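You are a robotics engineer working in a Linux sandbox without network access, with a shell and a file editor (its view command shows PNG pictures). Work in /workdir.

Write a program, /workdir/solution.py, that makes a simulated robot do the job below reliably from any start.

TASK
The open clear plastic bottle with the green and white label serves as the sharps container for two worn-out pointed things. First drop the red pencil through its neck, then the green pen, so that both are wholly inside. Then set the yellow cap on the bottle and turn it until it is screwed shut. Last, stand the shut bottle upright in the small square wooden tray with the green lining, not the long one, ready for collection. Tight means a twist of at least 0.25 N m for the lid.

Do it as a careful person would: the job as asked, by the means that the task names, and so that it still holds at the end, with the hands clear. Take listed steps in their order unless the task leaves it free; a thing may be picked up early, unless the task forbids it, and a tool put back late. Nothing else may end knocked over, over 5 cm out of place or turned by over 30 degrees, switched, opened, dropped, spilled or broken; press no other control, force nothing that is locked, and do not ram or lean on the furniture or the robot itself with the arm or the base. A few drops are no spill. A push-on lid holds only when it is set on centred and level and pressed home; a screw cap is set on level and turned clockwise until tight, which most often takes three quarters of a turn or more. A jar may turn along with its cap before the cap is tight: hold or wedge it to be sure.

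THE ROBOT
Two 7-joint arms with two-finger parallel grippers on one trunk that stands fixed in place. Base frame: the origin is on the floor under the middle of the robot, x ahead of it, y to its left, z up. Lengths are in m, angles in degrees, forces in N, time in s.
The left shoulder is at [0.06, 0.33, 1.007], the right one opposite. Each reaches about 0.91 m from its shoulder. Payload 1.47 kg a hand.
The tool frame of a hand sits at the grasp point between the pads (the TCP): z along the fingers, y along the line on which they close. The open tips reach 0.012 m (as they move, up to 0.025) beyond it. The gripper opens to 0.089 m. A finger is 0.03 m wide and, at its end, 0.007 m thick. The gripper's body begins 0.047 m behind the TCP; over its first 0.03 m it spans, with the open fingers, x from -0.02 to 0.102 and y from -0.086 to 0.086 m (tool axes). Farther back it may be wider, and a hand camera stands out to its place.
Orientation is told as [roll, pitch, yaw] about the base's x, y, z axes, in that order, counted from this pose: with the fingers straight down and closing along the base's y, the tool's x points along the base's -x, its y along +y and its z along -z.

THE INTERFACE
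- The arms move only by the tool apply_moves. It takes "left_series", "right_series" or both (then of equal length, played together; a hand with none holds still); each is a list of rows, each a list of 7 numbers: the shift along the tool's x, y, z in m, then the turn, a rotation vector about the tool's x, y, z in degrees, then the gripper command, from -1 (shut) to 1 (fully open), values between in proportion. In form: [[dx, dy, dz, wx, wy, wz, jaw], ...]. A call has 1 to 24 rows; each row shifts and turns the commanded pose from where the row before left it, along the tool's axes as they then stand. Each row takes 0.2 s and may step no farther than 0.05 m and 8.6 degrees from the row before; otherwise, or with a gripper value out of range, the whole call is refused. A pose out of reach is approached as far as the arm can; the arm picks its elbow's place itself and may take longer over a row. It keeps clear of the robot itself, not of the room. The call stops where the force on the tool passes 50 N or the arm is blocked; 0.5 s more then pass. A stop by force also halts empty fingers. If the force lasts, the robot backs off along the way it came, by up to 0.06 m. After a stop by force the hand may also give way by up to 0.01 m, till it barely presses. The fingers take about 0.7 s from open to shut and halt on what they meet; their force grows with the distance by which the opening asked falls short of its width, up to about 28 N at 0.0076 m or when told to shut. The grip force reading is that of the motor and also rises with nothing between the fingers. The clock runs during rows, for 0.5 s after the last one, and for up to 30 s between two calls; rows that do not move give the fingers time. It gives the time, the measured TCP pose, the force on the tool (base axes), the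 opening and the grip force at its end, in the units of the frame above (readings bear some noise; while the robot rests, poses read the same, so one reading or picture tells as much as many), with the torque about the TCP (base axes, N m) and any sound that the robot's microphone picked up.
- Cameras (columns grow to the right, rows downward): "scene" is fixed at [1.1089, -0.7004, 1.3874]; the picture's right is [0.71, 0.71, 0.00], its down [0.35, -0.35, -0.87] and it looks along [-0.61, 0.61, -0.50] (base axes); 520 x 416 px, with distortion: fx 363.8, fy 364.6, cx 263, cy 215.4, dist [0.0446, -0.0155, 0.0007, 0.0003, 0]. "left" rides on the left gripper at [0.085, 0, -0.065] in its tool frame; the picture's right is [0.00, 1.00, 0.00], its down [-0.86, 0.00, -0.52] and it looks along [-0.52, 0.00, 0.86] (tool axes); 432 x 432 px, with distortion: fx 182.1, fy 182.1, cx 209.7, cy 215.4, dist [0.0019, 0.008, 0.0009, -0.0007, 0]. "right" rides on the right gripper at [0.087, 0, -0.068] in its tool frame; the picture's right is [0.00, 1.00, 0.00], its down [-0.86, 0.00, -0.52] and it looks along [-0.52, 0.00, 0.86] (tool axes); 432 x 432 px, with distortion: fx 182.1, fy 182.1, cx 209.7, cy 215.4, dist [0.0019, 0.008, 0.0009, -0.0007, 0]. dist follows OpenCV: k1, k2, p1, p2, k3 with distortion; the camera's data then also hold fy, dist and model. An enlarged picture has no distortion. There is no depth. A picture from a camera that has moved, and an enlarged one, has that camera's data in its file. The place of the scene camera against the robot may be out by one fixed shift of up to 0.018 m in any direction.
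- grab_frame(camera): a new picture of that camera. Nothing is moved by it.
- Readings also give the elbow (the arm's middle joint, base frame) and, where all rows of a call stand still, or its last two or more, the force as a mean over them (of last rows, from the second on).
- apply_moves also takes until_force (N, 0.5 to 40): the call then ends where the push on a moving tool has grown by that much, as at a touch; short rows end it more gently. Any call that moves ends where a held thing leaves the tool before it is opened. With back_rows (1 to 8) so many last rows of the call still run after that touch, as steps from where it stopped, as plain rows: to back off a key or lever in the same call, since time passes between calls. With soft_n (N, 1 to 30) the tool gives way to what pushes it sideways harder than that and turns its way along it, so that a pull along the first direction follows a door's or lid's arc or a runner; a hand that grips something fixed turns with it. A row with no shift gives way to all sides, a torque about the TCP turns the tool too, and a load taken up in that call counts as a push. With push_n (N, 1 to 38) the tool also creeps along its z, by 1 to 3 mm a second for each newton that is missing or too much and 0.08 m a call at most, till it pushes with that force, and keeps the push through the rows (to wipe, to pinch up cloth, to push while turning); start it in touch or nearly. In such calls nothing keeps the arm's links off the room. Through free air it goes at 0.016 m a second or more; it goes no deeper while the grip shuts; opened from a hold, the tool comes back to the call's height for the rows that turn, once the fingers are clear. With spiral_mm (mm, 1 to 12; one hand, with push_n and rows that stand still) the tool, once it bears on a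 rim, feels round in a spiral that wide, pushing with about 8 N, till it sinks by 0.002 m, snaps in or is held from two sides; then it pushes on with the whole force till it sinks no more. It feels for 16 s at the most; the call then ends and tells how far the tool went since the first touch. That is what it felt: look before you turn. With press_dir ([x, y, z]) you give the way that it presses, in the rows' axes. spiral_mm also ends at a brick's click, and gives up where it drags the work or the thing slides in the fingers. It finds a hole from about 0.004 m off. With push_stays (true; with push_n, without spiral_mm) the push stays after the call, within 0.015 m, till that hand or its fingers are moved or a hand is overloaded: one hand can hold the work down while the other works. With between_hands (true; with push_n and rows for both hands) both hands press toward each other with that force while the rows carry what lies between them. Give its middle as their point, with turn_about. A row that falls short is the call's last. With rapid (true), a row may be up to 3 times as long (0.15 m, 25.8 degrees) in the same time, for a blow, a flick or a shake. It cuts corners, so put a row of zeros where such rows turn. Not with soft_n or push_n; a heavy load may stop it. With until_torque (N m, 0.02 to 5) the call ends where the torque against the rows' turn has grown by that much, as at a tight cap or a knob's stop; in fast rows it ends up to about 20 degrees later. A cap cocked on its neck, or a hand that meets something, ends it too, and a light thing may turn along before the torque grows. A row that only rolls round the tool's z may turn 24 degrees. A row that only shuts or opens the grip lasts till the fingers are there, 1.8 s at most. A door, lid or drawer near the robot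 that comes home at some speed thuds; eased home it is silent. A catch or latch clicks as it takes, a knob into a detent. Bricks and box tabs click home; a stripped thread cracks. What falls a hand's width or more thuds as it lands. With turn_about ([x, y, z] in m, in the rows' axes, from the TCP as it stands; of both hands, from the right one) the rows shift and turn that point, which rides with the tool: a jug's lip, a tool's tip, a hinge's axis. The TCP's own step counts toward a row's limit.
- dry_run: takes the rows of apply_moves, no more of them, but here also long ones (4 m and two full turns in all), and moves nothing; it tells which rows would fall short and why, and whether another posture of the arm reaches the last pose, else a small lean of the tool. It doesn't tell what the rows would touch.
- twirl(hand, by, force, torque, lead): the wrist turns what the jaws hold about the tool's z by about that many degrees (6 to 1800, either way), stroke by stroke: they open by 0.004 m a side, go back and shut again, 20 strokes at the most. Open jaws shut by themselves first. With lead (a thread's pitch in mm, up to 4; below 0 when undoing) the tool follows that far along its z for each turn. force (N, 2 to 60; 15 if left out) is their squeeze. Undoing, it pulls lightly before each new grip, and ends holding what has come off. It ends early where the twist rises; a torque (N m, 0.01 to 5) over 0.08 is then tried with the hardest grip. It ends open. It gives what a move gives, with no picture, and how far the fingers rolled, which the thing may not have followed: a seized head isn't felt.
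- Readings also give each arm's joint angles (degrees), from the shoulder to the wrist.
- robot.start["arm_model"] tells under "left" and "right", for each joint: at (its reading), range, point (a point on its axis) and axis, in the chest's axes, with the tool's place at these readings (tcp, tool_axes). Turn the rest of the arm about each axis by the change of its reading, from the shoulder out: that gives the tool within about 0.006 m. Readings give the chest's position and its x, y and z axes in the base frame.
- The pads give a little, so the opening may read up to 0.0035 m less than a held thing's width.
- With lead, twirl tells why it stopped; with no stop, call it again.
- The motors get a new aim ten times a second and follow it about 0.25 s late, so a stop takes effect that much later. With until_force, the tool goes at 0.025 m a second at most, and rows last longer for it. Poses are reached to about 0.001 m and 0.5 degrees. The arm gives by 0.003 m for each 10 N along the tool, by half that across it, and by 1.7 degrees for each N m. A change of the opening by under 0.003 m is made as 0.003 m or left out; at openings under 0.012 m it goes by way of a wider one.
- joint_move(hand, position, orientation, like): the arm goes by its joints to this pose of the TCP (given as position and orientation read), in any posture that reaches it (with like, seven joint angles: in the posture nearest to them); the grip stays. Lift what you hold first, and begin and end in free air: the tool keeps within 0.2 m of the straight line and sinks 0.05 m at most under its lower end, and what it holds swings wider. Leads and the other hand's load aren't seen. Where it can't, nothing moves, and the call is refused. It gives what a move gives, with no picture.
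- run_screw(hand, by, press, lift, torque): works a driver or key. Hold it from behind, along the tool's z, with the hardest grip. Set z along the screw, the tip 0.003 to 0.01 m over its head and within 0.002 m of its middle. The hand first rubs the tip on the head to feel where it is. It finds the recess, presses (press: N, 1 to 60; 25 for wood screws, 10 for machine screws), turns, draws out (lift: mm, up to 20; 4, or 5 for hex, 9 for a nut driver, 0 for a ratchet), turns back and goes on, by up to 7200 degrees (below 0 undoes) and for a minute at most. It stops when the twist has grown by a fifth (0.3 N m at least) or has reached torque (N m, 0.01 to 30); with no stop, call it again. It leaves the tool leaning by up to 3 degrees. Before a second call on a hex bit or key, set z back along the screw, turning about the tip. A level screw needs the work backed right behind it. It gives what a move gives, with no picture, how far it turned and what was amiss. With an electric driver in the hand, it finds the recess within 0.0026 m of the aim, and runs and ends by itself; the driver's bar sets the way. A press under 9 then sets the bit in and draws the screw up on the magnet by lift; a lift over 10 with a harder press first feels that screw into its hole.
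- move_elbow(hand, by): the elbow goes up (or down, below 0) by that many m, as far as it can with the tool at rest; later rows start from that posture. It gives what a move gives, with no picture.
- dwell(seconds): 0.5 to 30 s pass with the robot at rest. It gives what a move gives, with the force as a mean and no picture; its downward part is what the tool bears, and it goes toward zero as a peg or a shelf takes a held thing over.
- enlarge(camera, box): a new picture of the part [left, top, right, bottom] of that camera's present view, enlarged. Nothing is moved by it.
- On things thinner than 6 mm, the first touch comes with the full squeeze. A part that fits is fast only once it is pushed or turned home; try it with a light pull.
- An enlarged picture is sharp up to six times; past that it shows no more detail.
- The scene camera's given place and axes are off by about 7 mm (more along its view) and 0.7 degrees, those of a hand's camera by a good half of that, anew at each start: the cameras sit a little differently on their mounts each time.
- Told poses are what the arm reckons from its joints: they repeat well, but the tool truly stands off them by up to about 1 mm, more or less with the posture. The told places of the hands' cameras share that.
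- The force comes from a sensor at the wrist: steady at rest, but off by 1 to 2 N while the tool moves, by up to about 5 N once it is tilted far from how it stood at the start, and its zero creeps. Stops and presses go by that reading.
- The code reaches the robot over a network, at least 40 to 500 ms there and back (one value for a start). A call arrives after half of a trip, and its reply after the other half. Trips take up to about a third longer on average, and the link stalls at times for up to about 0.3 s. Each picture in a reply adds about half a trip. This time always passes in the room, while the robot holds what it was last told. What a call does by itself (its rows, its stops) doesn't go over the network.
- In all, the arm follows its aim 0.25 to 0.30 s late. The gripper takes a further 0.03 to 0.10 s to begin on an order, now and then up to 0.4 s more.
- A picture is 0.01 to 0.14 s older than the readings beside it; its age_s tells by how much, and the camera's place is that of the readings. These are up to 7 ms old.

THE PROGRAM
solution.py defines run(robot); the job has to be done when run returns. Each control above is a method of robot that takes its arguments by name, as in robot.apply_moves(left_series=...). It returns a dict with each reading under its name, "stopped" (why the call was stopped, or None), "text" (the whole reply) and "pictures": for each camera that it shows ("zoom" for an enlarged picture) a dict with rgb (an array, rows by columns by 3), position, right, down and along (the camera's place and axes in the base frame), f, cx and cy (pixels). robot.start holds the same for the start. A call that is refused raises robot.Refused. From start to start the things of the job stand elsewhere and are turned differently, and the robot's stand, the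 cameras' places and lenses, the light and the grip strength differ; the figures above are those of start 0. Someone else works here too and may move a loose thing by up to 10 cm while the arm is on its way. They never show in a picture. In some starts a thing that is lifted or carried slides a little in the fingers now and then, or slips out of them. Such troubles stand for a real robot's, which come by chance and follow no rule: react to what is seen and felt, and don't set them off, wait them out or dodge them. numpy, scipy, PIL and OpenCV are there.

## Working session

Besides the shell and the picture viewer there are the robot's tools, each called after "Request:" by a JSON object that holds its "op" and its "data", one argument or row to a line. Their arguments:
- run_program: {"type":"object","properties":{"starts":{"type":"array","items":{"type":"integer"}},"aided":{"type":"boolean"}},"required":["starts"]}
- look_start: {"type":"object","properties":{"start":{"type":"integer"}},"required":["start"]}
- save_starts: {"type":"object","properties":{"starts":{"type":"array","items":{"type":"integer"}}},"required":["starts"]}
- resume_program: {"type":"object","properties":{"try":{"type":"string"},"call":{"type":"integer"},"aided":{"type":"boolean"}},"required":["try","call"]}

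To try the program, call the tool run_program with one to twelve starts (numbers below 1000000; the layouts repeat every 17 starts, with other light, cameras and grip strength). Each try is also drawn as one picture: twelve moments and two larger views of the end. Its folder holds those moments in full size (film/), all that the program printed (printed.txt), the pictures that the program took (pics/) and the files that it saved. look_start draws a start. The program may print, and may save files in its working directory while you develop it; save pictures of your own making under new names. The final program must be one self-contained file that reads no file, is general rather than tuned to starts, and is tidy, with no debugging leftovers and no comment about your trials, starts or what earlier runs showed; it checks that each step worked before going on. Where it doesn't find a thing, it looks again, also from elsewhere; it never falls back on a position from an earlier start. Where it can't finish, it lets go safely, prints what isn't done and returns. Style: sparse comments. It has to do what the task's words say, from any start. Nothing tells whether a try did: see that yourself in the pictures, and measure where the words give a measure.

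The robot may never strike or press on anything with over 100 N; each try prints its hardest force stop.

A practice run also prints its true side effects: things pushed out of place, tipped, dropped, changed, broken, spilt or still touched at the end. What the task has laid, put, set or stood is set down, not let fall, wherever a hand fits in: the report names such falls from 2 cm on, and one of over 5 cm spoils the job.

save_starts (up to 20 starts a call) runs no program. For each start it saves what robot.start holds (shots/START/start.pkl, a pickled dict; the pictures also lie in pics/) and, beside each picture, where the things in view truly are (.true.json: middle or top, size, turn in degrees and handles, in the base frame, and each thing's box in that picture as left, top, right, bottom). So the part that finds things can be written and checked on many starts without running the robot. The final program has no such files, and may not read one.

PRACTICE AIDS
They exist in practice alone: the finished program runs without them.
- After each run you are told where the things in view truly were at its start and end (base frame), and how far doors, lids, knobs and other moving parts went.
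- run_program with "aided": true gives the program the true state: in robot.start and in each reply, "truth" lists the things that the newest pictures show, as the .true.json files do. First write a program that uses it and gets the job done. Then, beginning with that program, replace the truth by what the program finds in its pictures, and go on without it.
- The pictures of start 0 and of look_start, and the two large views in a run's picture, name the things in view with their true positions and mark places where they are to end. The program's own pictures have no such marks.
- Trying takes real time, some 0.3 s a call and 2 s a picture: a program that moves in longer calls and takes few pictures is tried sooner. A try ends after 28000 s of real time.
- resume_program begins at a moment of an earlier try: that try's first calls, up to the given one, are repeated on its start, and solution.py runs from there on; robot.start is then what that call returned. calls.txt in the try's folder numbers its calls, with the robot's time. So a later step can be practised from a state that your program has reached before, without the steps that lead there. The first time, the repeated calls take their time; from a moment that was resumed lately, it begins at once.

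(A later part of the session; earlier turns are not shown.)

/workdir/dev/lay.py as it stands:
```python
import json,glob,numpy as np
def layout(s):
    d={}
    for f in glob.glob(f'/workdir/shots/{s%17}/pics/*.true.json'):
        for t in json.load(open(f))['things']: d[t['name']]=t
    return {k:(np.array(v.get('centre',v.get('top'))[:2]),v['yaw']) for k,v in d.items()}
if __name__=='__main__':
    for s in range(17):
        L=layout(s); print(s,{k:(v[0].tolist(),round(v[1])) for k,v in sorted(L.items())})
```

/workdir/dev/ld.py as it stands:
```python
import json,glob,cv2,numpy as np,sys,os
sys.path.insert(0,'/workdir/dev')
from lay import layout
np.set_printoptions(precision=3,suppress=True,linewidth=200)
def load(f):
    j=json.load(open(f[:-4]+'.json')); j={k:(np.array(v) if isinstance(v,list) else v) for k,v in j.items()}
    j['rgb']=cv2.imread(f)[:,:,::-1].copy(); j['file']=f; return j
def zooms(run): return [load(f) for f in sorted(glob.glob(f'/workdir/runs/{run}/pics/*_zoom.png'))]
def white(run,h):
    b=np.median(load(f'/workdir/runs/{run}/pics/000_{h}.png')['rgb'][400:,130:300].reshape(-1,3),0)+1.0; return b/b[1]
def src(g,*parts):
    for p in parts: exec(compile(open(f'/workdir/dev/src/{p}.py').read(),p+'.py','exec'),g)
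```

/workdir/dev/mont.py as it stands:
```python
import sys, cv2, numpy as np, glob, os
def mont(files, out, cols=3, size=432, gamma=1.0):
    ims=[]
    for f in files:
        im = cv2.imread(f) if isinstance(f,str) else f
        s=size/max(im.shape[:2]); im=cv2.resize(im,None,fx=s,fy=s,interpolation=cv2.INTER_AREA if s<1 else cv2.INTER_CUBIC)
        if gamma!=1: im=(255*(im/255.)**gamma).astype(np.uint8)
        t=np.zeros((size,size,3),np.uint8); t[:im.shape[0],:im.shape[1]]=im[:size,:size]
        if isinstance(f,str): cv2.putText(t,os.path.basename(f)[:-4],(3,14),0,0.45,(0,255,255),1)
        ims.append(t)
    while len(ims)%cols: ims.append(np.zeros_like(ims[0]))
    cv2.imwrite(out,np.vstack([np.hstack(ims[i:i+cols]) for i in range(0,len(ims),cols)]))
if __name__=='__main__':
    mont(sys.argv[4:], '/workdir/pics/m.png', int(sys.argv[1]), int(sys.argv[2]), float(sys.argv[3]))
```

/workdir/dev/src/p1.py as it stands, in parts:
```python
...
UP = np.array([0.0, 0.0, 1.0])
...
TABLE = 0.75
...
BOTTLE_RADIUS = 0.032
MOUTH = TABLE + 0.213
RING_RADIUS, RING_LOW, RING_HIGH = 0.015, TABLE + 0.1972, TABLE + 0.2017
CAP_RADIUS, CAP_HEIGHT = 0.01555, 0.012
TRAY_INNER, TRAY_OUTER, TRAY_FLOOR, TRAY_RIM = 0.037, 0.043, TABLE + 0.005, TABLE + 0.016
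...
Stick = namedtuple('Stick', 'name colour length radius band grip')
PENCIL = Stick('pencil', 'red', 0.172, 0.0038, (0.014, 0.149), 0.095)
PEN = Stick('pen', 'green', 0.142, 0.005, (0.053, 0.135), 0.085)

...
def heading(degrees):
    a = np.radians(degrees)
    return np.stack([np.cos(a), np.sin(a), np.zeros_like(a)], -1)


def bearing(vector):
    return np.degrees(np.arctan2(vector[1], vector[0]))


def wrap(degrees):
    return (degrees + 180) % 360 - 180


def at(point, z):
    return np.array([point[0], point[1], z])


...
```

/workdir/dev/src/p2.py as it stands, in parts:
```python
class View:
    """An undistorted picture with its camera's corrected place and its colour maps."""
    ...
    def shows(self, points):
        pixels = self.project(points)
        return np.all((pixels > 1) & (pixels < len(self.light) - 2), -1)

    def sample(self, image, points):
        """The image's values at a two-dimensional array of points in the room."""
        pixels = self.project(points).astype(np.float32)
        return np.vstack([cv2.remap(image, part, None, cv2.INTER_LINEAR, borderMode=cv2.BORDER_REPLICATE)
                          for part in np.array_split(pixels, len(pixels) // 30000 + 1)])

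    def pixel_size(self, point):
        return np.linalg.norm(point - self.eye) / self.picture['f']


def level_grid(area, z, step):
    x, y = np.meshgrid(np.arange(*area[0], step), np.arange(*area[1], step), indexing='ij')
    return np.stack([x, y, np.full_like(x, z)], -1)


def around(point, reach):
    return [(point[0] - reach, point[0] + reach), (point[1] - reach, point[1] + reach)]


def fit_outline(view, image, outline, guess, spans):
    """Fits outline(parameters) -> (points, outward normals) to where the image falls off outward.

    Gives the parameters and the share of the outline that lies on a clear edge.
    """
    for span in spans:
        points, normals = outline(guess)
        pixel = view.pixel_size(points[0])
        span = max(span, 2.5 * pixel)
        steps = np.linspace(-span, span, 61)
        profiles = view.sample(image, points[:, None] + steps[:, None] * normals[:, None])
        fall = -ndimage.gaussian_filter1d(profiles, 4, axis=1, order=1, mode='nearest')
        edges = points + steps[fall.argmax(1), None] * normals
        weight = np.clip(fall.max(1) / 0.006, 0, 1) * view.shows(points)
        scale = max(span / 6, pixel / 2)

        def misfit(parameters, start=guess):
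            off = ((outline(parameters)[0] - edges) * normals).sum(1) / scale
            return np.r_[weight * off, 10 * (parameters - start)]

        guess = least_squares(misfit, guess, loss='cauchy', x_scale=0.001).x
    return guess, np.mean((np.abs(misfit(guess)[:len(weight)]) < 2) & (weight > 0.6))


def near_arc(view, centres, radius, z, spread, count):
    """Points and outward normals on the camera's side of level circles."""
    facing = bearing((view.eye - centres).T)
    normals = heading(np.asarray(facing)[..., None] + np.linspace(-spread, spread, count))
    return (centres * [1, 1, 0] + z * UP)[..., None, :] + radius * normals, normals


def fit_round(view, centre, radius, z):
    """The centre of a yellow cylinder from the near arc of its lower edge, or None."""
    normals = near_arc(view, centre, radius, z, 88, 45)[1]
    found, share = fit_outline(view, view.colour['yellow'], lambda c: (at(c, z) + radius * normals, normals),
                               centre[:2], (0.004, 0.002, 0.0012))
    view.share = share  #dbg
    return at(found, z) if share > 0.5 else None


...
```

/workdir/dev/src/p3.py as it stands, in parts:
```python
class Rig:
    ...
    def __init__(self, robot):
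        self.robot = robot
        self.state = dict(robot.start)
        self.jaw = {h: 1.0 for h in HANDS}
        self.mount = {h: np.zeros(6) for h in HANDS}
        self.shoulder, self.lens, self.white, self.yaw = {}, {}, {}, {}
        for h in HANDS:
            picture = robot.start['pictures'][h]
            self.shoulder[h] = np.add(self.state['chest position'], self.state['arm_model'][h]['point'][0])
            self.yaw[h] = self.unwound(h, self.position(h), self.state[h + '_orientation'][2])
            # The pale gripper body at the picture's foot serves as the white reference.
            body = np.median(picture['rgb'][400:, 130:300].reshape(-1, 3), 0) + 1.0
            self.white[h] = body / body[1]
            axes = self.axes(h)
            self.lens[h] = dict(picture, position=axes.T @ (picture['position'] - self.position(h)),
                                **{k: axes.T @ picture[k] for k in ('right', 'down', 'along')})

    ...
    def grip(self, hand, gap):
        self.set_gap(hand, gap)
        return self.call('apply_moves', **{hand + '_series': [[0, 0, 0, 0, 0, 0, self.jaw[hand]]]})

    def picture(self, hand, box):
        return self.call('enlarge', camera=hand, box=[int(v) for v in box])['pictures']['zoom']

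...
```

```bash
cd /workdir/dev/src && python3 - <<'E'
s=open('p2.py').read()
a=s.index('def fit_outline'); b=s.index('def near_arc')
s=s[:a]+'''def fit_outline(view, image, outline, guess, spans, plane=UP):
    """Fits a flat outline(parameters) -> (points, outward normals) to where the image falls off outward.

    Gives the parameters and the share of the outline that lies on a clear edge.
    """
    guess = np.r_[guess, 0.0]
    for span in spans:
        points, outward = outline(guess[:-1])
        normals = np.cross(np.cross(plane, outward), points - view.eye)
        normals *= (np.sign((normals * outward).sum(1)) / np.linalg.norm(normals, axis=1))[:, None]
        pixel = view.pixel_size(points[0])
        span = max(span, 2.5 * pixel)
        steps = guess[-1] + np.linspace(-span, span, 61)
        profiles = view.sample(image, points[:, None] + steps[:, None] * normals[:, None])
        fall = -ndimage.gaussian_filter1d(profiles, 4, axis=1, order=1, mode='nearest')
        edges = points + steps[fall.argmax(1), None] * normals
        weight = np.clip(fall.max(1) / 0.006, 0, 1) * view.shows(points)
        scale = max(span / 6, pixel / 2)

        # The last parameter takes up blur and rounded corners, which swell the outline evenly.
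        def misfit(p, start=guess):
            off = ((outline(p[:-1])[0] - edges) * normals).sum(1) + p[-1]
            return np.r_[weight * off / scale, 10 * (p - start), p[-1] / 0.001]

        guess = least_squares(misfit, guess, loss='cauchy', x_scale=0.001).x
    view.swell = guess[-1]  #dbg
    return guess[:-1], np.mean((np.abs(misfit(guess)[:len(weight)]) < 2) & (weight > 0.6))


'''+s[b:]
s=s.replace("centre[:2], (0.004, 0.002, 0.0012))","centre[:2], (0.003, 0.0015, 0.001))")
s+='''

def square(centre, yaw, half, z, count):
    """Points and outward normals along the four sides of a level square."""
    normals = np.repeat(heading(yaw + np.arange(0, 360, 90)), count, 0)
    along = np.tile(np.linspace(-0.75, 0.75, count), 4)[:, None] * np.cross(UP, normals)
    return at(centre, z) + half * (normals + along), normals


def find_tray(views, area):
    """The middle of the small square tray: a green square with a wooden rim on all four sides."""
    best = (0.06, None)
    grid = level_grid(area, 0, 0.003).reshape(-1, 1, 3)
    for view in views:
        green, yellow = view.colour['green'], view.colour['yellow']
        ring = grid + TRAY_FLOOR * UP + 0.022 * heading(np.arange(0, 360, 45))
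        lining = np.sort(view.sample(green, ring), 1)[:, 1]
        places = grid[(lining > 0.06) & view.shows(ring).all(1)]
        for yaw in np.arange(0, 90, 6) if len(places) else ():
            def sides(image, half, z):
                return view.sample(image, places + square((0, 0), yaw, half, z, 5)[0]).reshape(-1, 4, 5).mean(2)
            rim = sides(yellow, (TRAY_INNER + TRAY_OUTER) / 2, TRAY_RIM) - sides(yellow, TRAY_OUTER + 0.012, TRAY_RIM)
            score = np.minimum(rim.min(1), 0.1) + rim.mean(1) / 2 + np.minimum(sides(green, 0.026, TRAY_FLOOR).min(1) - 0.1, 0)
            if score.max() > best[0]:
                best = (score.max(), view, places[score.argmax(), 0], yaw)
    find_tray.dbg = best  #dbg
    if best[1] is None:
        return None
    _, view, centre, yaw = best

    def lining_edge(p):
        points, normals = square(p, np.degrees(p[2] / TRAY_INNER), TRAY_INNER, TRAY_FLOOR, 12)
        points[((view.eye - points) * normals).sum(1) > 0, 2] = TRAY_RIM
        return points, normals

    found, share = fit_outline(view, view.colour['green'], lining_edge, np.r_[centre[:2], np.radians(yaw) * TRAY_INNER],
                               (0.005, 0.003, 0.002))
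    view.share = share  #dbg
    return at(found, TRAY_FLOOR) if share > 0.6 else None


def find_stick(view, stick, origin, axes, extent, angles, bottle=None):
    """The coloured band of a stick in the plane of two axes: its score, its middle and its direction."""
    step = 0.00125
    grid = origin + level_grid(extent, 0, step)[..., :2] @ axes
    colour = view.sample(view.colour[stick.colour], grid)
    thin = cv2.morphologyEx(cv2.GaussianBlur(colour, (0, 0), 1), cv2.MORPH_TOPHAT,
                            cv2.getStructuringElement(cv2.MORPH_ELLIPSE, (17, 17)))
    thin = np.clip(np.minimum(thin - 0.05, 2 * colour), 0, 0.22) / 0.22 * view.shows(grid)
    if bottle is not None:
        thin *= ~behind_bottle(view, grid, bottle)
    half = (stick.band[1] - stick.band[0]) / 2
    size = int((half + 0.03) / step)
    offsets = np.stack(np.mgrid[-size:size + 1, -size:size + 1], -1) * step
    best = (-1, None, None)
    for angle in angles:
        along, across = np.abs(offsets @ heading(angle)[:2]), np.abs(offsets @ heading(angle + 90)[:2])
        band = (along < half) & (across < 0.002)
        flanks = (along < half) & (across > 0.009) & (across < 0.02)
        ends = (along > half + 0.003) & (along < half + 0.012) & (across < 0.002)
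        kernel = band / band.sum() - 2 * flanks / flanks.sum() - 0.3 * ends / ends.sum()
        score = cv2.filter2D(thin.astype(np.float32), -1, kernel.astype(np.float32), borderType=cv2.BORDER_CONSTANT)
        if score.max() > best[0]:
            best = (score.max(), grid.reshape(-1, 3)[score.argmax()], angle)
    score, middle, angle = best

    def edge(p):
        along, across = (heading(np.degrees(p[2] / half) + a)[:2] @ axes for a in (0, 90))
        run = np.linspace(-0.95, 0.95, 24)[:, None] * half * along
        tips = np.linspace(-0.4, 0.4, 3)[:, None] * stick.radius * across
        points = np.vstack([run + stick.radius * across, run - stick.radius * across, tips + half * along, tips - half * along])
        return middle + p[:2] @ axes + points, np.repeat([across, -across, along, -along], [24, 24, 3, 3], 0)

    p, share = fit_outline(view, view.colour[stick.colour], edge, [0, 0, np.radians(angle) * half], (0.004, 0.002),
                           np.cross(*axes))
    view.share = share  #dbg
    return score, middle + p[:2] @ axes, heading(np.degrees(p[2] / half))[:2] @ axes


def behind_bottle(view, points, bottle):
    """Which points the bottle's labelled body stands in front of."""
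    hidden = np.zeros(points.shape[:-1], bool)
    for z in np.arange(TABLE + 0.04, TABLE + 0.14, 0.015):
        crossing = points + (view.eye - points) * (z - points[..., 2:]) / (view.eye[2] - points[..., 2:])
        hidden |= np.linalg.norm((crossing - bottle)[..., :2], axis=-1) < BOTTLE_RADIUS + 0.008
    return hidden


def find_lying(views, stick, area, bottle):
    """The tip of a stick that lies on the table and the way it points, or None."""
    finds = [find_stick(v, stick, (TABLE + stick.radius) * UP, np.eye(3)[:2], area, range(0, 180, 4), bottle) + (v,)
             for v in views]
    score, middle, way, view = max(finds, key=lambda find: find[0])
    find_lying.dbg = (score, view)  #dbg
    if score < 0.4:
        return None
    half = (stick.band[1] - stick.band[0]) / 2

    def point_cue(way):
        """The pencil shows bare wood past its band, the pen a dark grip."""
        line = middle + (half + np.linspace(0.15, 0.65, 12) * stick.band[0])[:, None] * way
        strip = line + np.array([0, -0.011, 0.011])[:, None, None] * np.cross(UP, way)
        if stick is PENCIL:
            return view.sample(view.colour['yellow'], strip)[0].mean()
        light = view.sample(view.light, strip)
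        return np.abs(light[0] - light[1:]).min(0).mean()

    find_lying.cue = (point_cue(way), point_cue(-way))  #dbg
    way = max(way, -way, key=point_cue)
    return middle + (half + stick.band[0]) * way, way
'''
open('p2.py','w').write(s)
s=open('p1.py').read()
s=s.replace("0.015, TABLE + 0.1972, TABLE + 0.2017","0.0152, TABLE + 0.1975, TABLE + 0.2015").replace("0.149), 0.095","0.149), 0.1").replace("0.135), 0.085","0.135), 0.1")
open('p1.py','w').write(s)
E
cd /workdir; cat > dev/t5.py <<'E'
from ld import *
src(globals(),'p1','p2')
import time
AREA=[(0.38,0.86),(-0.62,0.55)]
def show(V,L,tag):
    o=tag; B=L['water bottle'][0]
    for st in (PENCIL,PEN):
        c,y=L[st.name]; T=at(c,TABLE)+st.length/2*heading(y); vis=any(v.shows(np.array([T,T-st.length*heading(y)])).all() for v in V)
        r=find_lying(V,st,AREA,at(B,0)); sc,v=find_lying.dbg
        o+=f'| {st.name} vis {int(vis)} sc {sc:.2f} '+('-'.ljust(44) if r is None else f'sh {v.share:.2f} d {np.round((r[0]-T)[:2]*1e3)} a {wrap(bearing(r[1])-y):.1f} cue {np.round(sorted(find_lying.cue),2)}'.ljust(44))
    r=find_tray(V,AREA); T=L['weighing tray'][0]; vis=any(v.shows(square(T,L['weighing tray'][1],0.045,0.76,2)[0]).all() for v in V)
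    o+=f'| tray vis {int(vis)} sc {find_tray.dbg[0]:.2f} '+('' if r is None else f'sh {find_tray.dbg[1].share:.2f} d {np.round((r[:2]-T)*1e3)}')
    print(o)
if __name__=='__main__':
  for run in [f'008_start{s}' for s in (0,2,7,14)]+[f'007_start{s}' for s in range(18,24)]:
    s=int(run[9:]); Z=zooms(run); L=layout(s)
    hs=['left','left','right','right']*4
    V=[View(z,np.zeros(6),white(run,h)) for z,h in zip(Z,hs)]
    t=time.time(); show(V[:4],L,f'{s:2d} all')
    if s in (7,):
        print(time.time()-t)
        for i,v in enumerate(V): show([v],L,f'    {i:2d}')
E
cd dev; python3 t5.py
```

```text
 0 all| pencil vis 1 sc 1.00 sh 1.00 d [-2.  2.] a 0.2 cue [0.01 0.19]   | pen vis 1 sc 0.91 sh 0.91 d [176. -55.] a 178.7 cue [0.07 0.12]| tray vis 1 sc 0.20 sh 1.00 d [ 0. -9.]
 2 all| pencil vis 1 sc 1.00 sh 1.00 d [ 1. -3.] a -0.5 cue [-0.06  0.18]| pen vis 1 sc 0.96 sh 0.98 d [-3.  1.] a -0.7 cue [0.03 0.13]  | tray vis 1 sc 0.19 sh 1.00 d [ 0. -2.]
 7 all| pencil vis 1 sc 1.00 sh 1.00 d [-0. -2.] a -0.3 cue [0.   0.16]  | pen vis 1 sc 0.96 sh 1.00 d [-1. -4.] a -0.8 cue [0.11 0.3 ]  | tray vis 1 sc 0.19 sh 1.00 d [-5. -3.]
7.703761100769043
     0| pencil vis 1 sc 0.99 sh 1.00 d [-3. -9.] a 0.2 cue [-0.01  0.16] | pen vis 0 sc 0.26 -                                           | tray vis 0 sc 0.06 
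     1| pencil vis 0 sc 0.01 -                                           | pen vis 0 sc 0.05 -                                           | tray vis 1 sc 0.19 sh 1.00 d [-5. -3.]
     2| pencil vis 0 sc 0.66 sh 0.63 d [  36. -214.] a 179.9 cue [-0.26  0.08]| pen vis 1 sc 0.96 sh 1.00 d [-1. -4.] a -0.8 cue [0.11 0.3 ]  | tray vis 0 sc 0.06 
     3| pencil vis 1 sc 1.00 sh 1.00 d [-0. -2.] a -0.3 cue [0.   0.16]  | pen vis 0 sc 0.21 -                                           | tray vis 0 sc 0.16 sh 0.85 d [ 2. -2.]
     4| pencil vis 0 sc 0.57 sh 0.52 d [-1. 31.] a 0.3 cue [0.05 0.09]   | pen vis 0 sc 0.04 -                                           | tray vis 0 sc 0.06 
     5| pencil vis 0 sc 0.07 -                                           | pen vis 0 sc 0.04 -                                           | tray vis 0 sc 0.06 
     6| pencil vis 1 sc 1.00 sh 1.00 d [-1.  1.] a -0.4 cue [0.   0.18]  | pen vis 0 sc 0.00 -                                           | tray vis 0 sc 0.06 
     7| pencil vis 1 sc 1.00 sh 1.00 d [-2.  1.] a -0.4 cue [-0.    0.18]| pen vis 0 sc 0.22 -                                           | tray vis 0 sc 0.06 
     8| pencil vis 0 sc 0.02 -                                           | pen vis 0 sc 0.04 -                                           | tray vis 0 sc 0.13 sh 1.00 d [3. 7.]
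     9| pencil vis 1 sc 1.00 sh 1.00 d [6. 1.] a 0.3 cue [-0.09  0.18]   | pen vis 0 sc 0.23 -                                           | tray vis 0 sc 0.06 
    10| pencil vis 1 sc 0.88 sh 0.93 d [3. 3.] a -0.4 cue [-0.    0.16]  | pen vis 0 sc 0.21 -                                           | tray vis 0 sc 0.06 
    11| pencil vis 0 sc 0.79 sh 0.70 d [ 195. -284.] a 171.8 cue [0.01 0.01]| pen vis 0 sc 0.91 sh 0.89 d [2. 1.] a -0.6 cue [0.03 0.13]    | tray vis 0 sc 0.06 
    12| pencil vis 0 sc 0.02 -                                           | pen vis 0 sc 0.05 -                                           | tray vis 1 sc 0.17 sh 1.00 d [-5.  7.]
    13| pencil vis 0 sc 0.02 -                                           | pen vis 0 sc 0.04 -                                           | tray vis 0 sc 0.06 
    14| pencil vis 0 sc 0.93 sh 0.91 d [  31. -162.] a 179.6 cue [-0.14 -0.02]| pen vis 0 sc 0.78 sh 0.69 d [ 6. -9.] a -1.1 cue [0.01 0.37]  | tray vis 0 sc 0.06 
    15| pencil vis 0 sc 0.93 sh 0.91 d [  31. -162.] a 179.6 cue [-0.14 -0.01]| pen vis 1 sc 0.98 sh 0.98 d [ 3. -4.] a -0.9 cue [0.08 0.17]  | tray vis 0 sc 0.06 
14 all| pencil vis 1 sc 1.00 sh 0.98 d [ 4. -3.] a -0.3 cue [0.01 0.16]  | pen vis 1 sc 0.97 sh 0.80 d [ 7. -8.] a -0.3 cue [0.03 0.16]  | tray vis 1 sc 0.21 sh 1.00 d [  4. -10.]
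18 all| pencil vis 1 sc 1.00 sh 1.00 d [-7. -2.] a -0.4 cue [-0.01  0.16]| pen vis 1 sc 0.96 sh 0.98 d [ 2. -9.] a -0.8 cue [0.02 0.07]  | tray vis 1 sc 0.19 sh 1.00 d [-7.  1.]
19 all| pencil vis 1 sc 1.00 sh 1.00 d [-2. -6.] a -0.7 cue [-0.11  0.2 ]| pen vis 1 sc 0.98 sh 0.98 d [-1.  3.] a -0.9 cue [0.04 0.13]  | tray vis 1 sc 0.19 sh 1.00 d [ 0. -9.]
20 all| pencil vis 1 sc 1.00 sh 0.94 d [-5.  7.] a 0.1 cue [-0.02  0.19] | pen vis 1 sc 0.98 sh 0.78 d [177. -44.] a 179.7 cue [0.06 0.1 ]| tray vis 1 sc 0.19 sh 1.00 d [ 1. -2.]
21 all| pencil vis 1 sc 1.00 sh 1.00 d [ 5. -3.] a -0.3 cue [-0.03  0.15]| pen vis 0 sc 0.92 sh 0.89 d [ 3. -1.] a -0.5 cue [0.09 0.18]  | tray vis 1 sc 0.19 sh 1.00 d [-0.  2.]
22 all| pencil vis 1 sc 1.00 sh 1.00 d [ 0. -8.] a -0.3 cue [-0.01  0.18]| pen vis 1 sc 0.78 sh 0.76 d [-5.  4.] a -0.9 cue [0.07 0.25]  | tray vis 0 sc 0.16 sh 0.94 d [ 3. -4.]
23 all| pencil vis 1 sc 1.00 sh 1.00 d [ 4. -8.] a 0.7 cue [0.01 0.2 ]   | pen vis 1 sc 0.98 sh 0.80 d [ 3. -5.] a -1.4 cue [0.02 0.09]  | tray vis 1 sc 0.20 sh 1.00 d [ 2. -9.]
```

```bash
cd /workdir; cat > dev/t6.py <<'E'
from ld import *
src(globals(),'p1','p2')
import pickle
AREA=[(0.38,0.86),(-0.62,0.55)]
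rows=[]
def strip(v,mid,way):
    g=mid+np.arange(-0.13,0.13,0.0004)[None,:,None]*way+np.arange(-0.018,0.018,0.0004)[:,None,None]*np.cross(UP,way)
    a=v.sample(v.picture['rgb'][:,:,::-1].copy(),g); return (255*(a/255)**0.55).astype(np.uint8)
for run in [f'008_start{s}' for s in (0,2,7,14)]+[f'007_start{s}' for s in range(18,24)]:
    s=int(run[9:]); Z=zooms(run); L=layout(s); hs=['left','left','right','right']*4
    V=[View(z,np.zeros(6),white(run,h)) for z,h in zip(Z,hs)]; o=[]
    for st in (PEN,PENCIL):
        c,y=L[st.name]
        f=max([find_stick(v,st,(TABLE+st.radius)*UP,np.eye(3)[:2],around(c,0.1),range(0,180,4))+(v,) for v in V[:4]],key=lambda f:f[0])
        o.append(strip(f[3],f[1],f[2]*np.sign(f[2]@heading(y))))
    rows.append(np.hstack(o))
L=pickle.load(open('../runs/002_start0/log.pkl','rb')); o=[]
for i,st in ((12,PEN),(10,PENCIL)):
    v=View(L[i][2],np.zeros(6),white('008_start0','right')); c,y=layout(0)[st.name]
    f=find_stick(v,st,(TABLE+st.radius)*UP,np.eye(3)[:2],around(c,0.1),range(0,180,4)); o.append(strip(v,f[1],f[2]*np.sign(f[2]@heading(y))))
rows.append(np.hstack(o))
cv2.imwrite('../pics/m.png',np.vstack(rows))
E
cd dev; python3 t6.py
```

```text
(no output)
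```

View /workdir/pics/m.png

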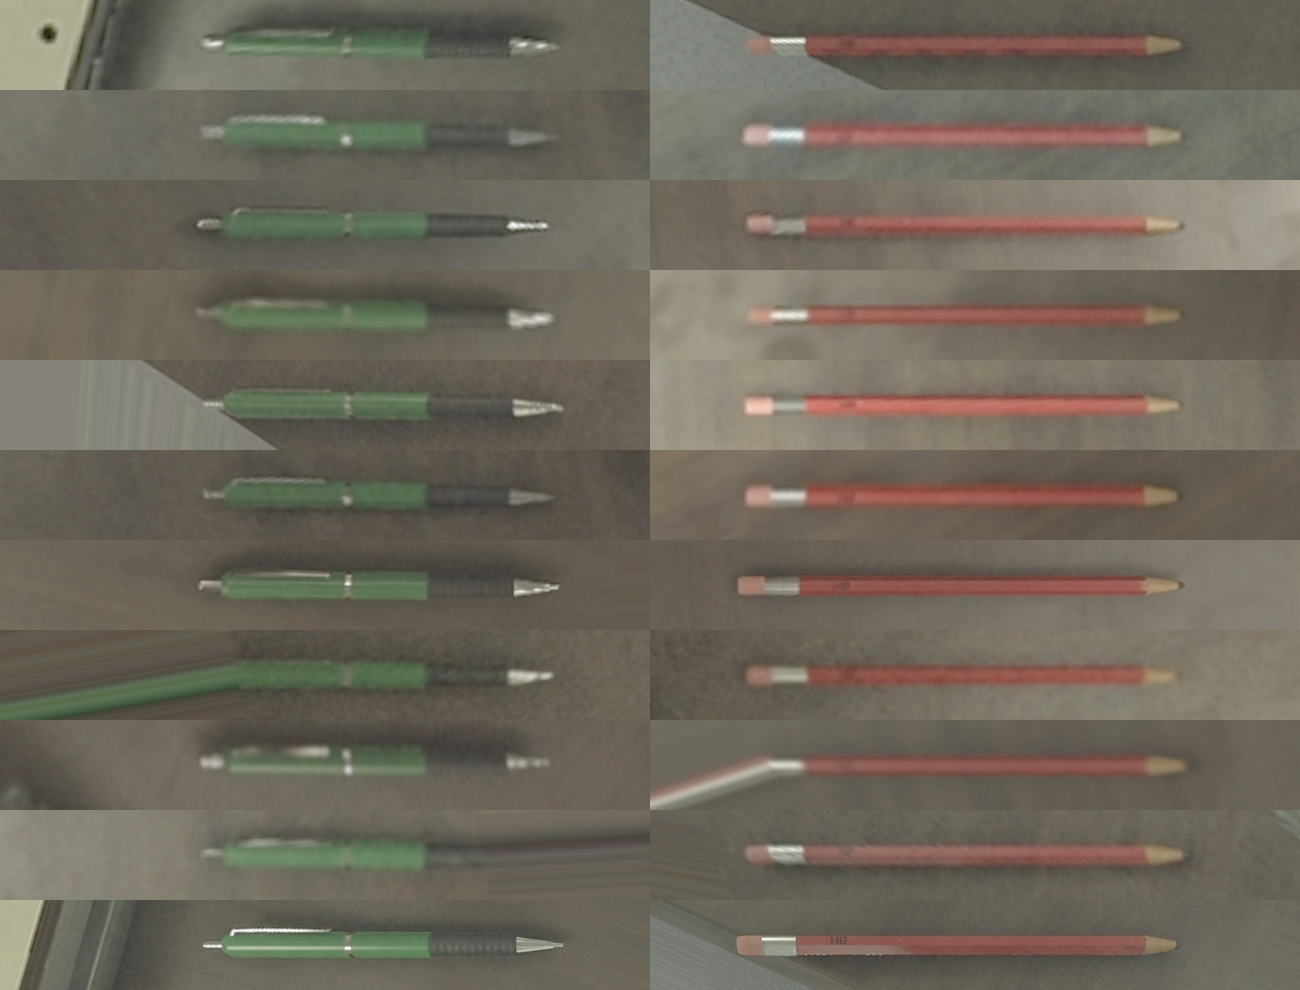

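```bash
cd /workdir/dev/src && cat > p2.py <<'E'

class View:
    """An undistorted picture with its camera's corrected place and its colour maps."""

    def __init__(self, picture, mount, white):
        self.picture = picture
        self.told_axes = np.array([picture[k] for k in ('right', 'down', 'along')], float).T
        self.eye, self.axes = self.camera(mount)
        rgb = cv2.GaussianBlur((picture['rgb'] / white).astype(np.float32), (0, 0), 0.7)
        r, g, b = cv2.split(rgb)
        self.light = np.log(rgb.mean(2) + 6)
        level = np.maximum(r, g) + 8
        self.colour = {'yellow': (np.minimum(r, g) - b - np.maximum(r - 1.4 * g, 0)) / level,
                       'red': (r - g - np.abs(g - b)) / level,
                       'green': (g - np.maximum(r, b)) / level}

    def camera(self, mount):
        return (self.picture['position'] + self.told_axes @ mount[:3],
                self.told_axes @ Rotation.from_rotvec(mount[3:]).as_matrix())

    def project(self, points):
        seen = (points - self.eye) @ self.axes
        depth = np.maximum(seen[..., 2:], 1e-3)
        return self.picture['f'] * seen[..., :2] / depth + [self.picture['cx'], self.picture['cy']]

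    def shows(self, points):
        pixels = self.project(points)
        return np.all((pixels > 1) & (pixels < np.array(self.light.shape[::-1]) - 2), -1)

    def sample(self, image, points):
        """The image's values at a two-dimensional array of points in the room."""
        pixels = self.project(points).astype(np.float32)
        return np.vstack([cv2.remap(image, part, None, cv2.INTER_LINEAR, borderMode=cv2.BORDER_REPLICATE)
                          for part in np.array_split(pixels, len(pixels) // 30000 + 1)])

    def pixel_size(self, point):
        return np.linalg.norm(point - self.eye) / self.picture['f']


def level_grid(area, z, step):
    x, y = np.meshgrid(np.arange(*area[0], step), np.arange(*area[1], step), indexing='ij')
    return np.stack([x, y, np.full_like(x, z)], -1)


def around(point, reach):
    return [(point[0] - reach, point[0] + reach), (point[1] - reach, point[1] + reach)]


def fit_outline(view, image, outline, guess, spans, plane=UP):
    """Fits a flat outline(parameters) -> (points, outward normals) to where the image falls off outward.

    Gives the parameters and the share of the outline that lies on a clear edge.
    """
    guess = np.r_[guess, 0.0]
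    for span in spans:
        points, outward = outline(guess[:-1])
        normals = np.cross(np.cross(plane, outward), points - view.eye)
        normals *= (np.sign((normals * outward).sum(1)) / np.linalg.norm(normals, axis=1))[:, None]
        pixel = view.pixel_size(points[0])
        span = max(span, 2.5 * pixel)
        steps = guess[-1] + np.linspace(span, -span, 61)
        profiles = view.sample(image, points[:, None] + steps[:, None] * normals[:, None])
        rise = ndimage.gaussian_filter1d(np.maximum.accumulate(profiles, 1), 4, axis=1, order=1, mode='nearest')
        edges = points + steps[rise.argmax(1), None] * normals
        weight = np.clip(rise.max(1) / 0.006, 0, 1) * view.shows(points)
        scale = max(span / 6, pixel / 2)

        # The last parameter takes up blur and rounded corners, which swell the outline evenly.
        def misfit(p, start=guess):
            off = ((outline(p[:-1])[0] - edges) * normals).sum(1) + p[-1]
            return np.r_[weight * off / scale, 10 * (p - start), p[-1] / 0.001]

        guess = least_squares(misfit, guess, loss='cauchy', x_scale=0.001).x
    view.swell = guess[-1]  #dbg
    view.share = np.mean((np.abs(misfit(guess)[:len(weight)]) < 2) & (weight > 0.6))  #dbg
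    return guess[:-1], np.mean((np.abs(misfit(guess)[:len(weight)]) < 2) & (weight > 0.6))


def near_arc(view, centres, radius, z, spread, count):
    """Points and outward normals on the camera's side of level circles."""
    facing = bearing((view.eye - centres).T)
    normals = heading(np.asarray(facing)[..., None] + np.linspace(-spread, spread, count))
    return (centres * [1, 1, 0] + z * UP)[..., None, :] + radius * normals, normals


def fit_round(view, centre, radius, z, spread=88):
    """The centre of a yellow cylinder's lower edge from its near arc, or None."""
    normals = near_arc(view, centre, radius, z, spread, 45)[1]
    found, share = fit_outline(view, view.colour['yellow'], lambda c: (at(c, z) + radius * normals, normals),
                               centre[:2], (0.003, 0.0015, 0.001))
    return at(found, z) if share > 0.5 else None


def ring_scores(view, centres):
    yellow = view.colour['yellow']
    band = view.sample(yellow, near_arc(view, centres, RING_RADIUS - 0.0005, RING + 0.002, 100, 20)[0])
    beyond = view.sample(yellow, near_arc(view, centres, RING_RADIUS + 0.004, RING - 0.001, 100, 20)[0])
    contrast = (band - np.maximum(beyond, 0.05)).reshape(-1, 5, 4).mean(2)
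    return (contrast.mean(1) + contrast.min(1)) / 2


def cap_scores(view, centres):
    yellow = view.colour['yellow']
    face = view.sample(yellow, near_arc(view, centres, 0.6 * CAP_RADIUS, TABLE + CAP_HEIGHT, 160, 9)[0])
    beyond = near_arc(view, centres, CAP_RADIUS + 0.006, TABLE, 165, 12)[0]
    beyond[:, [0, 1, 2, 9, 10, 11], 2] += CAP_HEIGHT
    return (face.mean(1) + face.min(1)) / 2 - np.sort(np.maximum(view.sample(yellow, beyond), 0.05), 1)[:, 6:].mean(1)


def best_place(views, scores, area, z, step):
    """Where the views together agree most with a yellow pattern, with the best view's score and that view."""
    grid = level_grid(area, z, step).reshape(-1, 3)
    table = np.zeros((len(views), len(grid)))
    for view, line in zip(views, table):
        size = 2 * int(0.017 / view.pixel_size(grid.mean(0))) + 3
        close = view.sample(cv2.dilate(view.colour['yellow'], np.ones((size, size))), grid[:, None])[:, 0]
        worth = view.shows(grid) & (close > 0.2)
        if worth.any():
            line[worth] = np.maximum(scores(view, grid[worth]), 0)
    best = table.sum(0).argmax()
    best_place.score = table[:, best]  #dbg
    return grid[best], table[:, best].max(), views[table[:, best].argmax()]


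def find_ring(views, area):
    """The bottle's axis, from the yellow ring on its neck."""
    place, score, view = best_place(views, ring_scores, area, RING, 0.0015)
    return fit_round(view, place, RING_RADIUS, RING) if score > 0.12 else None


def find_cap(views, area):
    place, score, view = best_place(views, cap_scores, area, TABLE, 0.0025)
    return fit_round(view, place, CAP_RADIUS, TABLE) if score > 0.15 else None


def square(centre, yaw, half, z, count):
    """Points and outward normals along the four sides of a level square."""
    normals = np.repeat(heading(yaw + np.arange(0, 360, 90)), count, 0)
    along = np.tile(np.linspace(-0.75, 0.75, count), 4)[:, None] * np.cross(UP, normals)
    return at(centre, z) + half * (normals + along), normals


def along_sides(view, colour, places, yaw, half, z):
    points = places[:, None] * [1, 1, 0] + square((0, 0), yaw, half, z, 5)[0]
    return view.sample(view.colour[colour], points).reshape(-1, 4, 5).mean(2)


def rim_contrast(view, places, yaw):
    """How clearly each side of the tray's wooden rim stands out, were the tray at these places."""
    return (along_sides(view, 'yellow', places, yaw, TRAY_HALF + 0.003, TRAY_RIM)
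            - along_sides(view, 'yellow', places, yaw, TRAY_HALF + 0.018, TRAY_RIM))


def find_tray(views, area):
    """The middle of the empty small tray: a green square with a wooden rim on all four sides."""
    best = (0.09, None, None, None)
    grid = level_grid(area, TRAY_FLOOR, 0.003).reshape(-1, 3)
    for view in views:
        inside = grid[:, None] + 0.022 * heading(np.arange(0, 360, 45))
        lining = np.sort(view.sample(view.colour['green'], inside), 1)[:, 1]
        places = grid[(lining > 0.05) & view.shows(inside).all(1)]
        for yaw in range(0, 90, 6) if len(places) else ():
            rim = rim_contrast(view, places, yaw)
            green = along_sides(view, 'green', places, yaw, 0.026, TRAY_FLOOR)
            score = np.minimum(rim.min(1), 0.1) + rim.mean(1) / 2 + np.minimum(green.min(1) - 0.1, 0)
            if score.max() > best[0]:
                best = (score.max(), view, places[score.argmax()], yaw)
    find_tray.dbg = best  #dbg
    _, view, centre, yaw = best
    if view is None:
        return None

    def lining_edge(p):
        points, normals = square(p, np.degrees(p[2] / TRAY_HALF), TRAY_HALF, TRAY_FLOOR, 12)
        points[((view.eye - points) * normals).sum(1) > 0, 2] = TRAY_RIM
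        return points, normals

    found, share = fit_outline(view, view.colour['green'], lining_edge, np.r_[centre[:2], np.radians(yaw) * TRAY_HALF],
                               (0.005, 0.003, 0.002))
    return at(found, TRAY_FLOOR) if share > 0.6 else None


def behind_bottle(view, points, bottle):
    """Which points the bottle's labelled body stands in front of."""
    hidden = np.zeros(points.shape[:-1], bool)
    for z in np.arange(TABLE + 0.04, TABLE + 0.14, 0.015):
        crossing = points + (view.eye - points) * (z - points[..., 2:]) / (view.eye[2] - points[..., 2:])
        hidden |= np.linalg.norm((crossing - bottle)[..., :2], axis=-1) < BOTTLE_RADIUS + 0.008
    return hidden


def bands(view, stick, origin, axes, extent, angles, bottle=None):
    """The likeliest places of a stick's coloured band in the plane of two axes: score, middle and direction."""
    step, half = 0.0015, (stick.band[1] - stick.band[0]) / 2
    grid = origin + level_grid(extent, 0, step)[..., :2] @ axes
    colour = view.sample(view.colour[stick.colour], grid)
    thin = cv2.morphologyEx(cv2.GaussianBlur(colour, (0, 0), 0.8), cv2.MORPH_TOPHAT,
                            cv2.getStructuringElement(cv2.MORPH_ELLIPSE, (15, 15)))
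    thin = np.clip(np.minimum(thin - 0.05, 2 * colour) / 0.22, 0, 1) * view.shows(grid)
    if bottle is not None:
        thin *= ~behind_bottle(view, grid, bottle)
    size = int((half + 0.015) / step)
    offsets = np.stack(np.mgrid[-size:size + 1, -size:size + 1], -1) * step
    scores = []
    for angle in angles:
        along, across = (np.abs(offsets @ heading(angle + a)[:2]) for a in (0, 90))
        band = (along < half) & (across < 0.002)
        flanks = (along < half) & (across > 0.009) & (across < 0.02)
        ends = (along > half + 0.003) & (along < half + 0.012) & (across < 0.002)
        kernel = band / band.sum() - 2 * flanks / flanks.sum() - 0.3 * ends / ends.sum()
        scores.append(cv2.filter2D(thin, -1, kernel.astype(np.float32), borderType=cv2.BORDER_CONSTANT))
    score, angle = np.max(scores, 0), np.array(angles)[np.argmax(scores, 0)]

    def edge(p):
        along, across = (heading(np.degrees(p[2] / half) + a)[:2] @ axes for a in (0, 90))
        run = np.linspace(-0.95, 0.95, 24)[:, None] * half * along
        cut = np.linspace(-0.4, 0.4, 3)[:, None] * stick.radius * across
        points = np.vstack([run + stick.radius * across, run - stick.radius * across, cut + half * along, cut - half * along])
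        return origin + p[:2] @ axes + points, np.repeat([across, -across, along, -along], [24, 24, 3, 3], 0)

    for _ in range(4):
        peak = np.unravel_index(score.argmax(), score.shape)
        if score[peak] < 0.25:
            return
        guess = np.r_[axes @ (grid[peak] - origin), np.radians(angle[peak]) * half]
        p = fit_outline(view, view.colour[stick.colour], edge, guess, (0.004, 0.002), np.cross(*axes))[0]
        yield score[peak], origin + p[:2] @ axes, heading(np.degrees(p[2] / half))[:2] @ axes
        score[np.linalg.norm(grid - grid[peak], axis=-1) < 0.04] = 0


def pointedness(view, stick, middle, way):
    """How much the stick's two ends look as they should if it points this way; about 1 if they do."""
    tip = middle + sum(stick.band) / 2 * way

    def ridge(image, start, end):
        line = tip - np.linspace(start, end, 8)[:, None] * way
        strip = view.sample(image, line + np.array([0, -0.01, 0.01])[:, None, None] * np.cross(UP, way)).mean(1)
        return strip[0] - strip[1:].mean()

    if not view.shows(np.array([tip - 0.008 * way, tip - stick.band[1] * way])).all():
        return 0
    if stick is PENCIL:
        return ridge(view.colour['yellow'], 0.005, 0.012) / 0.15
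    return (ridge(view.light, 0.008, 0.017) - ridge(view.light, 0.045, 0.051)) / 0.6


def find_lying(views, area, stick, bottle):
    """The tip of a stick that lies on the table and the way it points, or None."""
    best, found = 0.7, None
    find_lying.dbg = []  #dbg
    for view in views:
        for score, middle, way in bands(view, stick, (TABLE + stick.radius) * UP, np.eye(3)[:2], area,
                                        range(0, 180, 4), bottle):
            for way in (way, -way):
                cue = pointedness(view, stick, middle, way)
                find_lying.dbg.append((round(float(score), 2), round(float(cue), 2)))  #dbg
                if cue > 0.3 and score + 0.4 * min(cue, 1.2) > best:
                    best, found = score + 0.4 * min(cue, 1.2), (middle + sum(stick.band) / 2 * way, way)
    return found


def bare_reach(views, area):
    """A grid on the table and how far the table is bare about each of its points."""
    step = 0.0025
    grid = level_grid(area, TABLE, step)
    bare = np.zeros(grid.shape[:2], bool)
    for view in views:
        slopes = [ndimage.gaussian_gradient_magnitude(view.sample(image, grid), 1.2) / limit
                  for image, limit in ((view.light, 0.035), (view.colour['green'], 0.02), (view.colour['yellow'], 0.025))]
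        bare |= ndimage.binary_erosion((np.max(slopes, 0) < 1) & view.shows(grid), iterations=3)
    return grid, (ndimage.distance_transform_edt(bare) + 3) * step

E
sed -i 's/^RING_RADIUS, RING_LOW.*/RING_RADIUS, RING = 0.0152, TABLE + 0.1975/; s/^TRAY_INNER.*/TRAY_HALF, TRAY_FLOOR, TRAY_RIM = 0.037, TABLE + 0.005, TABLE + 0.016/' p1.py
cd /workdir; cat > dev/t5.py <<'E'
from ld import *
src(globals(),'p1','p2')
import time
from mont import mont
AREA=[(0.38,0.86),(-0.62,0.55)]
def show(V,L,tag):
    o=tag; B=L['water bottle'][0]
    for st in (PENCIL,PEN):
        c,y=L[st.name]; T=at(c,TABLE)+st.length/2*heading(y); vis=any(v.shows(np.array([T,T-st.length*heading(y)])).all() for v in V)
        r=find_lying(V,AREA,st,at(B,0))
        o+=f'| {st.name} vis {int(vis)} {sorted(find_lying.dbg,key=lambda d:-d[0]-.4*d[1])[:2]} '+('-' if r is None else f'd {np.round((r[0]-T)[:2]*1e3)} a {wrap(bearing(r[1])-y):.1f}')
    print(o)
if __name__=='__main__':
  ims=[]
  for run in [f'008_start{s}' for s in (0,2,7,14)]+[f'007_start{s}' for s in range(18,24)]:
    s=int(run[9:]); Z=zooms(run); L=layout(s)
    hs=['left','left','right','right']*4
    V=[View(z,np.zeros(6),white(run,h)) for z,h in zip(Z,hs)]
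    t=time.time(); show(V[:4],L,f'{s:2d} all')
    g,d=bare_reach(V[:4],AREA); im=np.zeros(g.shape,np.uint8)
    for v in V[:4]: ok=v.shows(g); im[ok]=v.sample(v.picture['rgb'][:,:,::-1].copy(),g)[ok]
    im=(255*(im/255)**.6).astype(np.uint8); im[d<0.008,2]=255; im[d>0.045,1]=200; ims.append(im)
    if s in (7,):
        for i in (2,10,11,14,15): show([V[i]],L,f'    {i:2d}')
  cv2.imwrite('../pics/m.png',np.vstack([np.hstack(ims[i:i+3]) for i in (0,3,6)]))
E
cd dev; python3 t5.py
```

```text
 0 all| pencil vis 1 [(1.0, 1.01), (1.0, 0.12)] d [-2.  2.] a 0.2| pen vis 1 [(0.91, 1.75), (0.91, -0.76)] d [-3.  1.] a -1.3
 2 all| pencil vis 1 [(0.99, 1.08), (1.0, 0.79)] d [-3. -0.] a -0.2| pen vis 1 [(0.96, 0.9), (0.96, -0.61)] d [-3.  1.] a -0.7
 7 all| pencil vis 1 [(1.0, 0.74), (1.0, 0.5)] d [-1. -2.] a -0.3| pen vis 1 [(0.96, 1.55), (0.96, -0.68)] d [-0. -4.] a -0.8
     2| pencil vis 0 [(0.67, 0.0), (0.67, 0.0)] -| pen vis 1 [(0.96, 1.55), (0.96, -0.68)] d [-0. -4.] a -0.8
    10| pencil vis 1 [(0.88, -0.05), (0.78, 0.0)] -| pen vis 0 [] -
    11| pencil vis 0 [(0.81, 0.0), (0.81, -0.26)] -| pen vis 0 [(0.91, 0.0), (0.91, 0.0)] -
    14| pencil vis 0 [(0.93, 0.0), (0.93, 0.0)] -| pen vis 0 [(0.8, 0.0), (0.8, 0.0)] -
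    15| pencil vis 0 [(0.93, 0.0), (0.93, 0.0)] -| pen vis 1 [(0.97, 1.54), (0.97, -0.9)] d [ 3. -4.] a -0.9
14 all| pencil vis 1 [(1.0, 0.84), (1.0, 0.68)] d [ 6. -5.] a 0.0| pen vis 1 [(0.98, 1.28), (0.98, -0.48)] d [ 7. -8.] a -0.4
18 all| pencil vis 1 [(1.0, 1.17), (1.0, 0.61)] d [ 5. -6.] a -0.6| pen vis 1 [(0.97, 1.31), (0.97, 0.0)] d [ 2. -8.] a -0.7
19 all| pencil vis 1 [(1.0, 1.11), (1.0, 0.8)] d [1. 1.] a -0.3| pen vis 1 [(0.99, 1.05), (0.99, -0.77)] d [-1.  2.] a -0.9
20 all| pencil vis 1 [(1.0, 0.83), (0.99, 0.5)] d [ 5. -2.] a 0.5| pen vis 1 [(0.98, 1.07), (0.98, -1.06)] d [-6. -0.] a -0.3
21 all| pencil vis 1 [(1.0, 0.83), (0.99, 0.61)] d [ 5. -3.] a -0.3| pen vis 0 [(0.94, 0.0), (0.94, 0.0)] -
22 all| pencil vis 1 [(1.0, 0.95), (1.0, 0.9)] d [ 0. -8.] a -0.3| pen vis 1 [(0.82, 0.86), (0.41, 0.12)] d [-5.  4.] a -0.9
23 all| pencil vis 1 [(0.99, 0.95), (1.0, 0.74)] d [ 5. -2.] a 0.4| pen vis 1 [(0.95, 0.49), (0.97, 0.0)] d [  7. -10.] a -1.1
```

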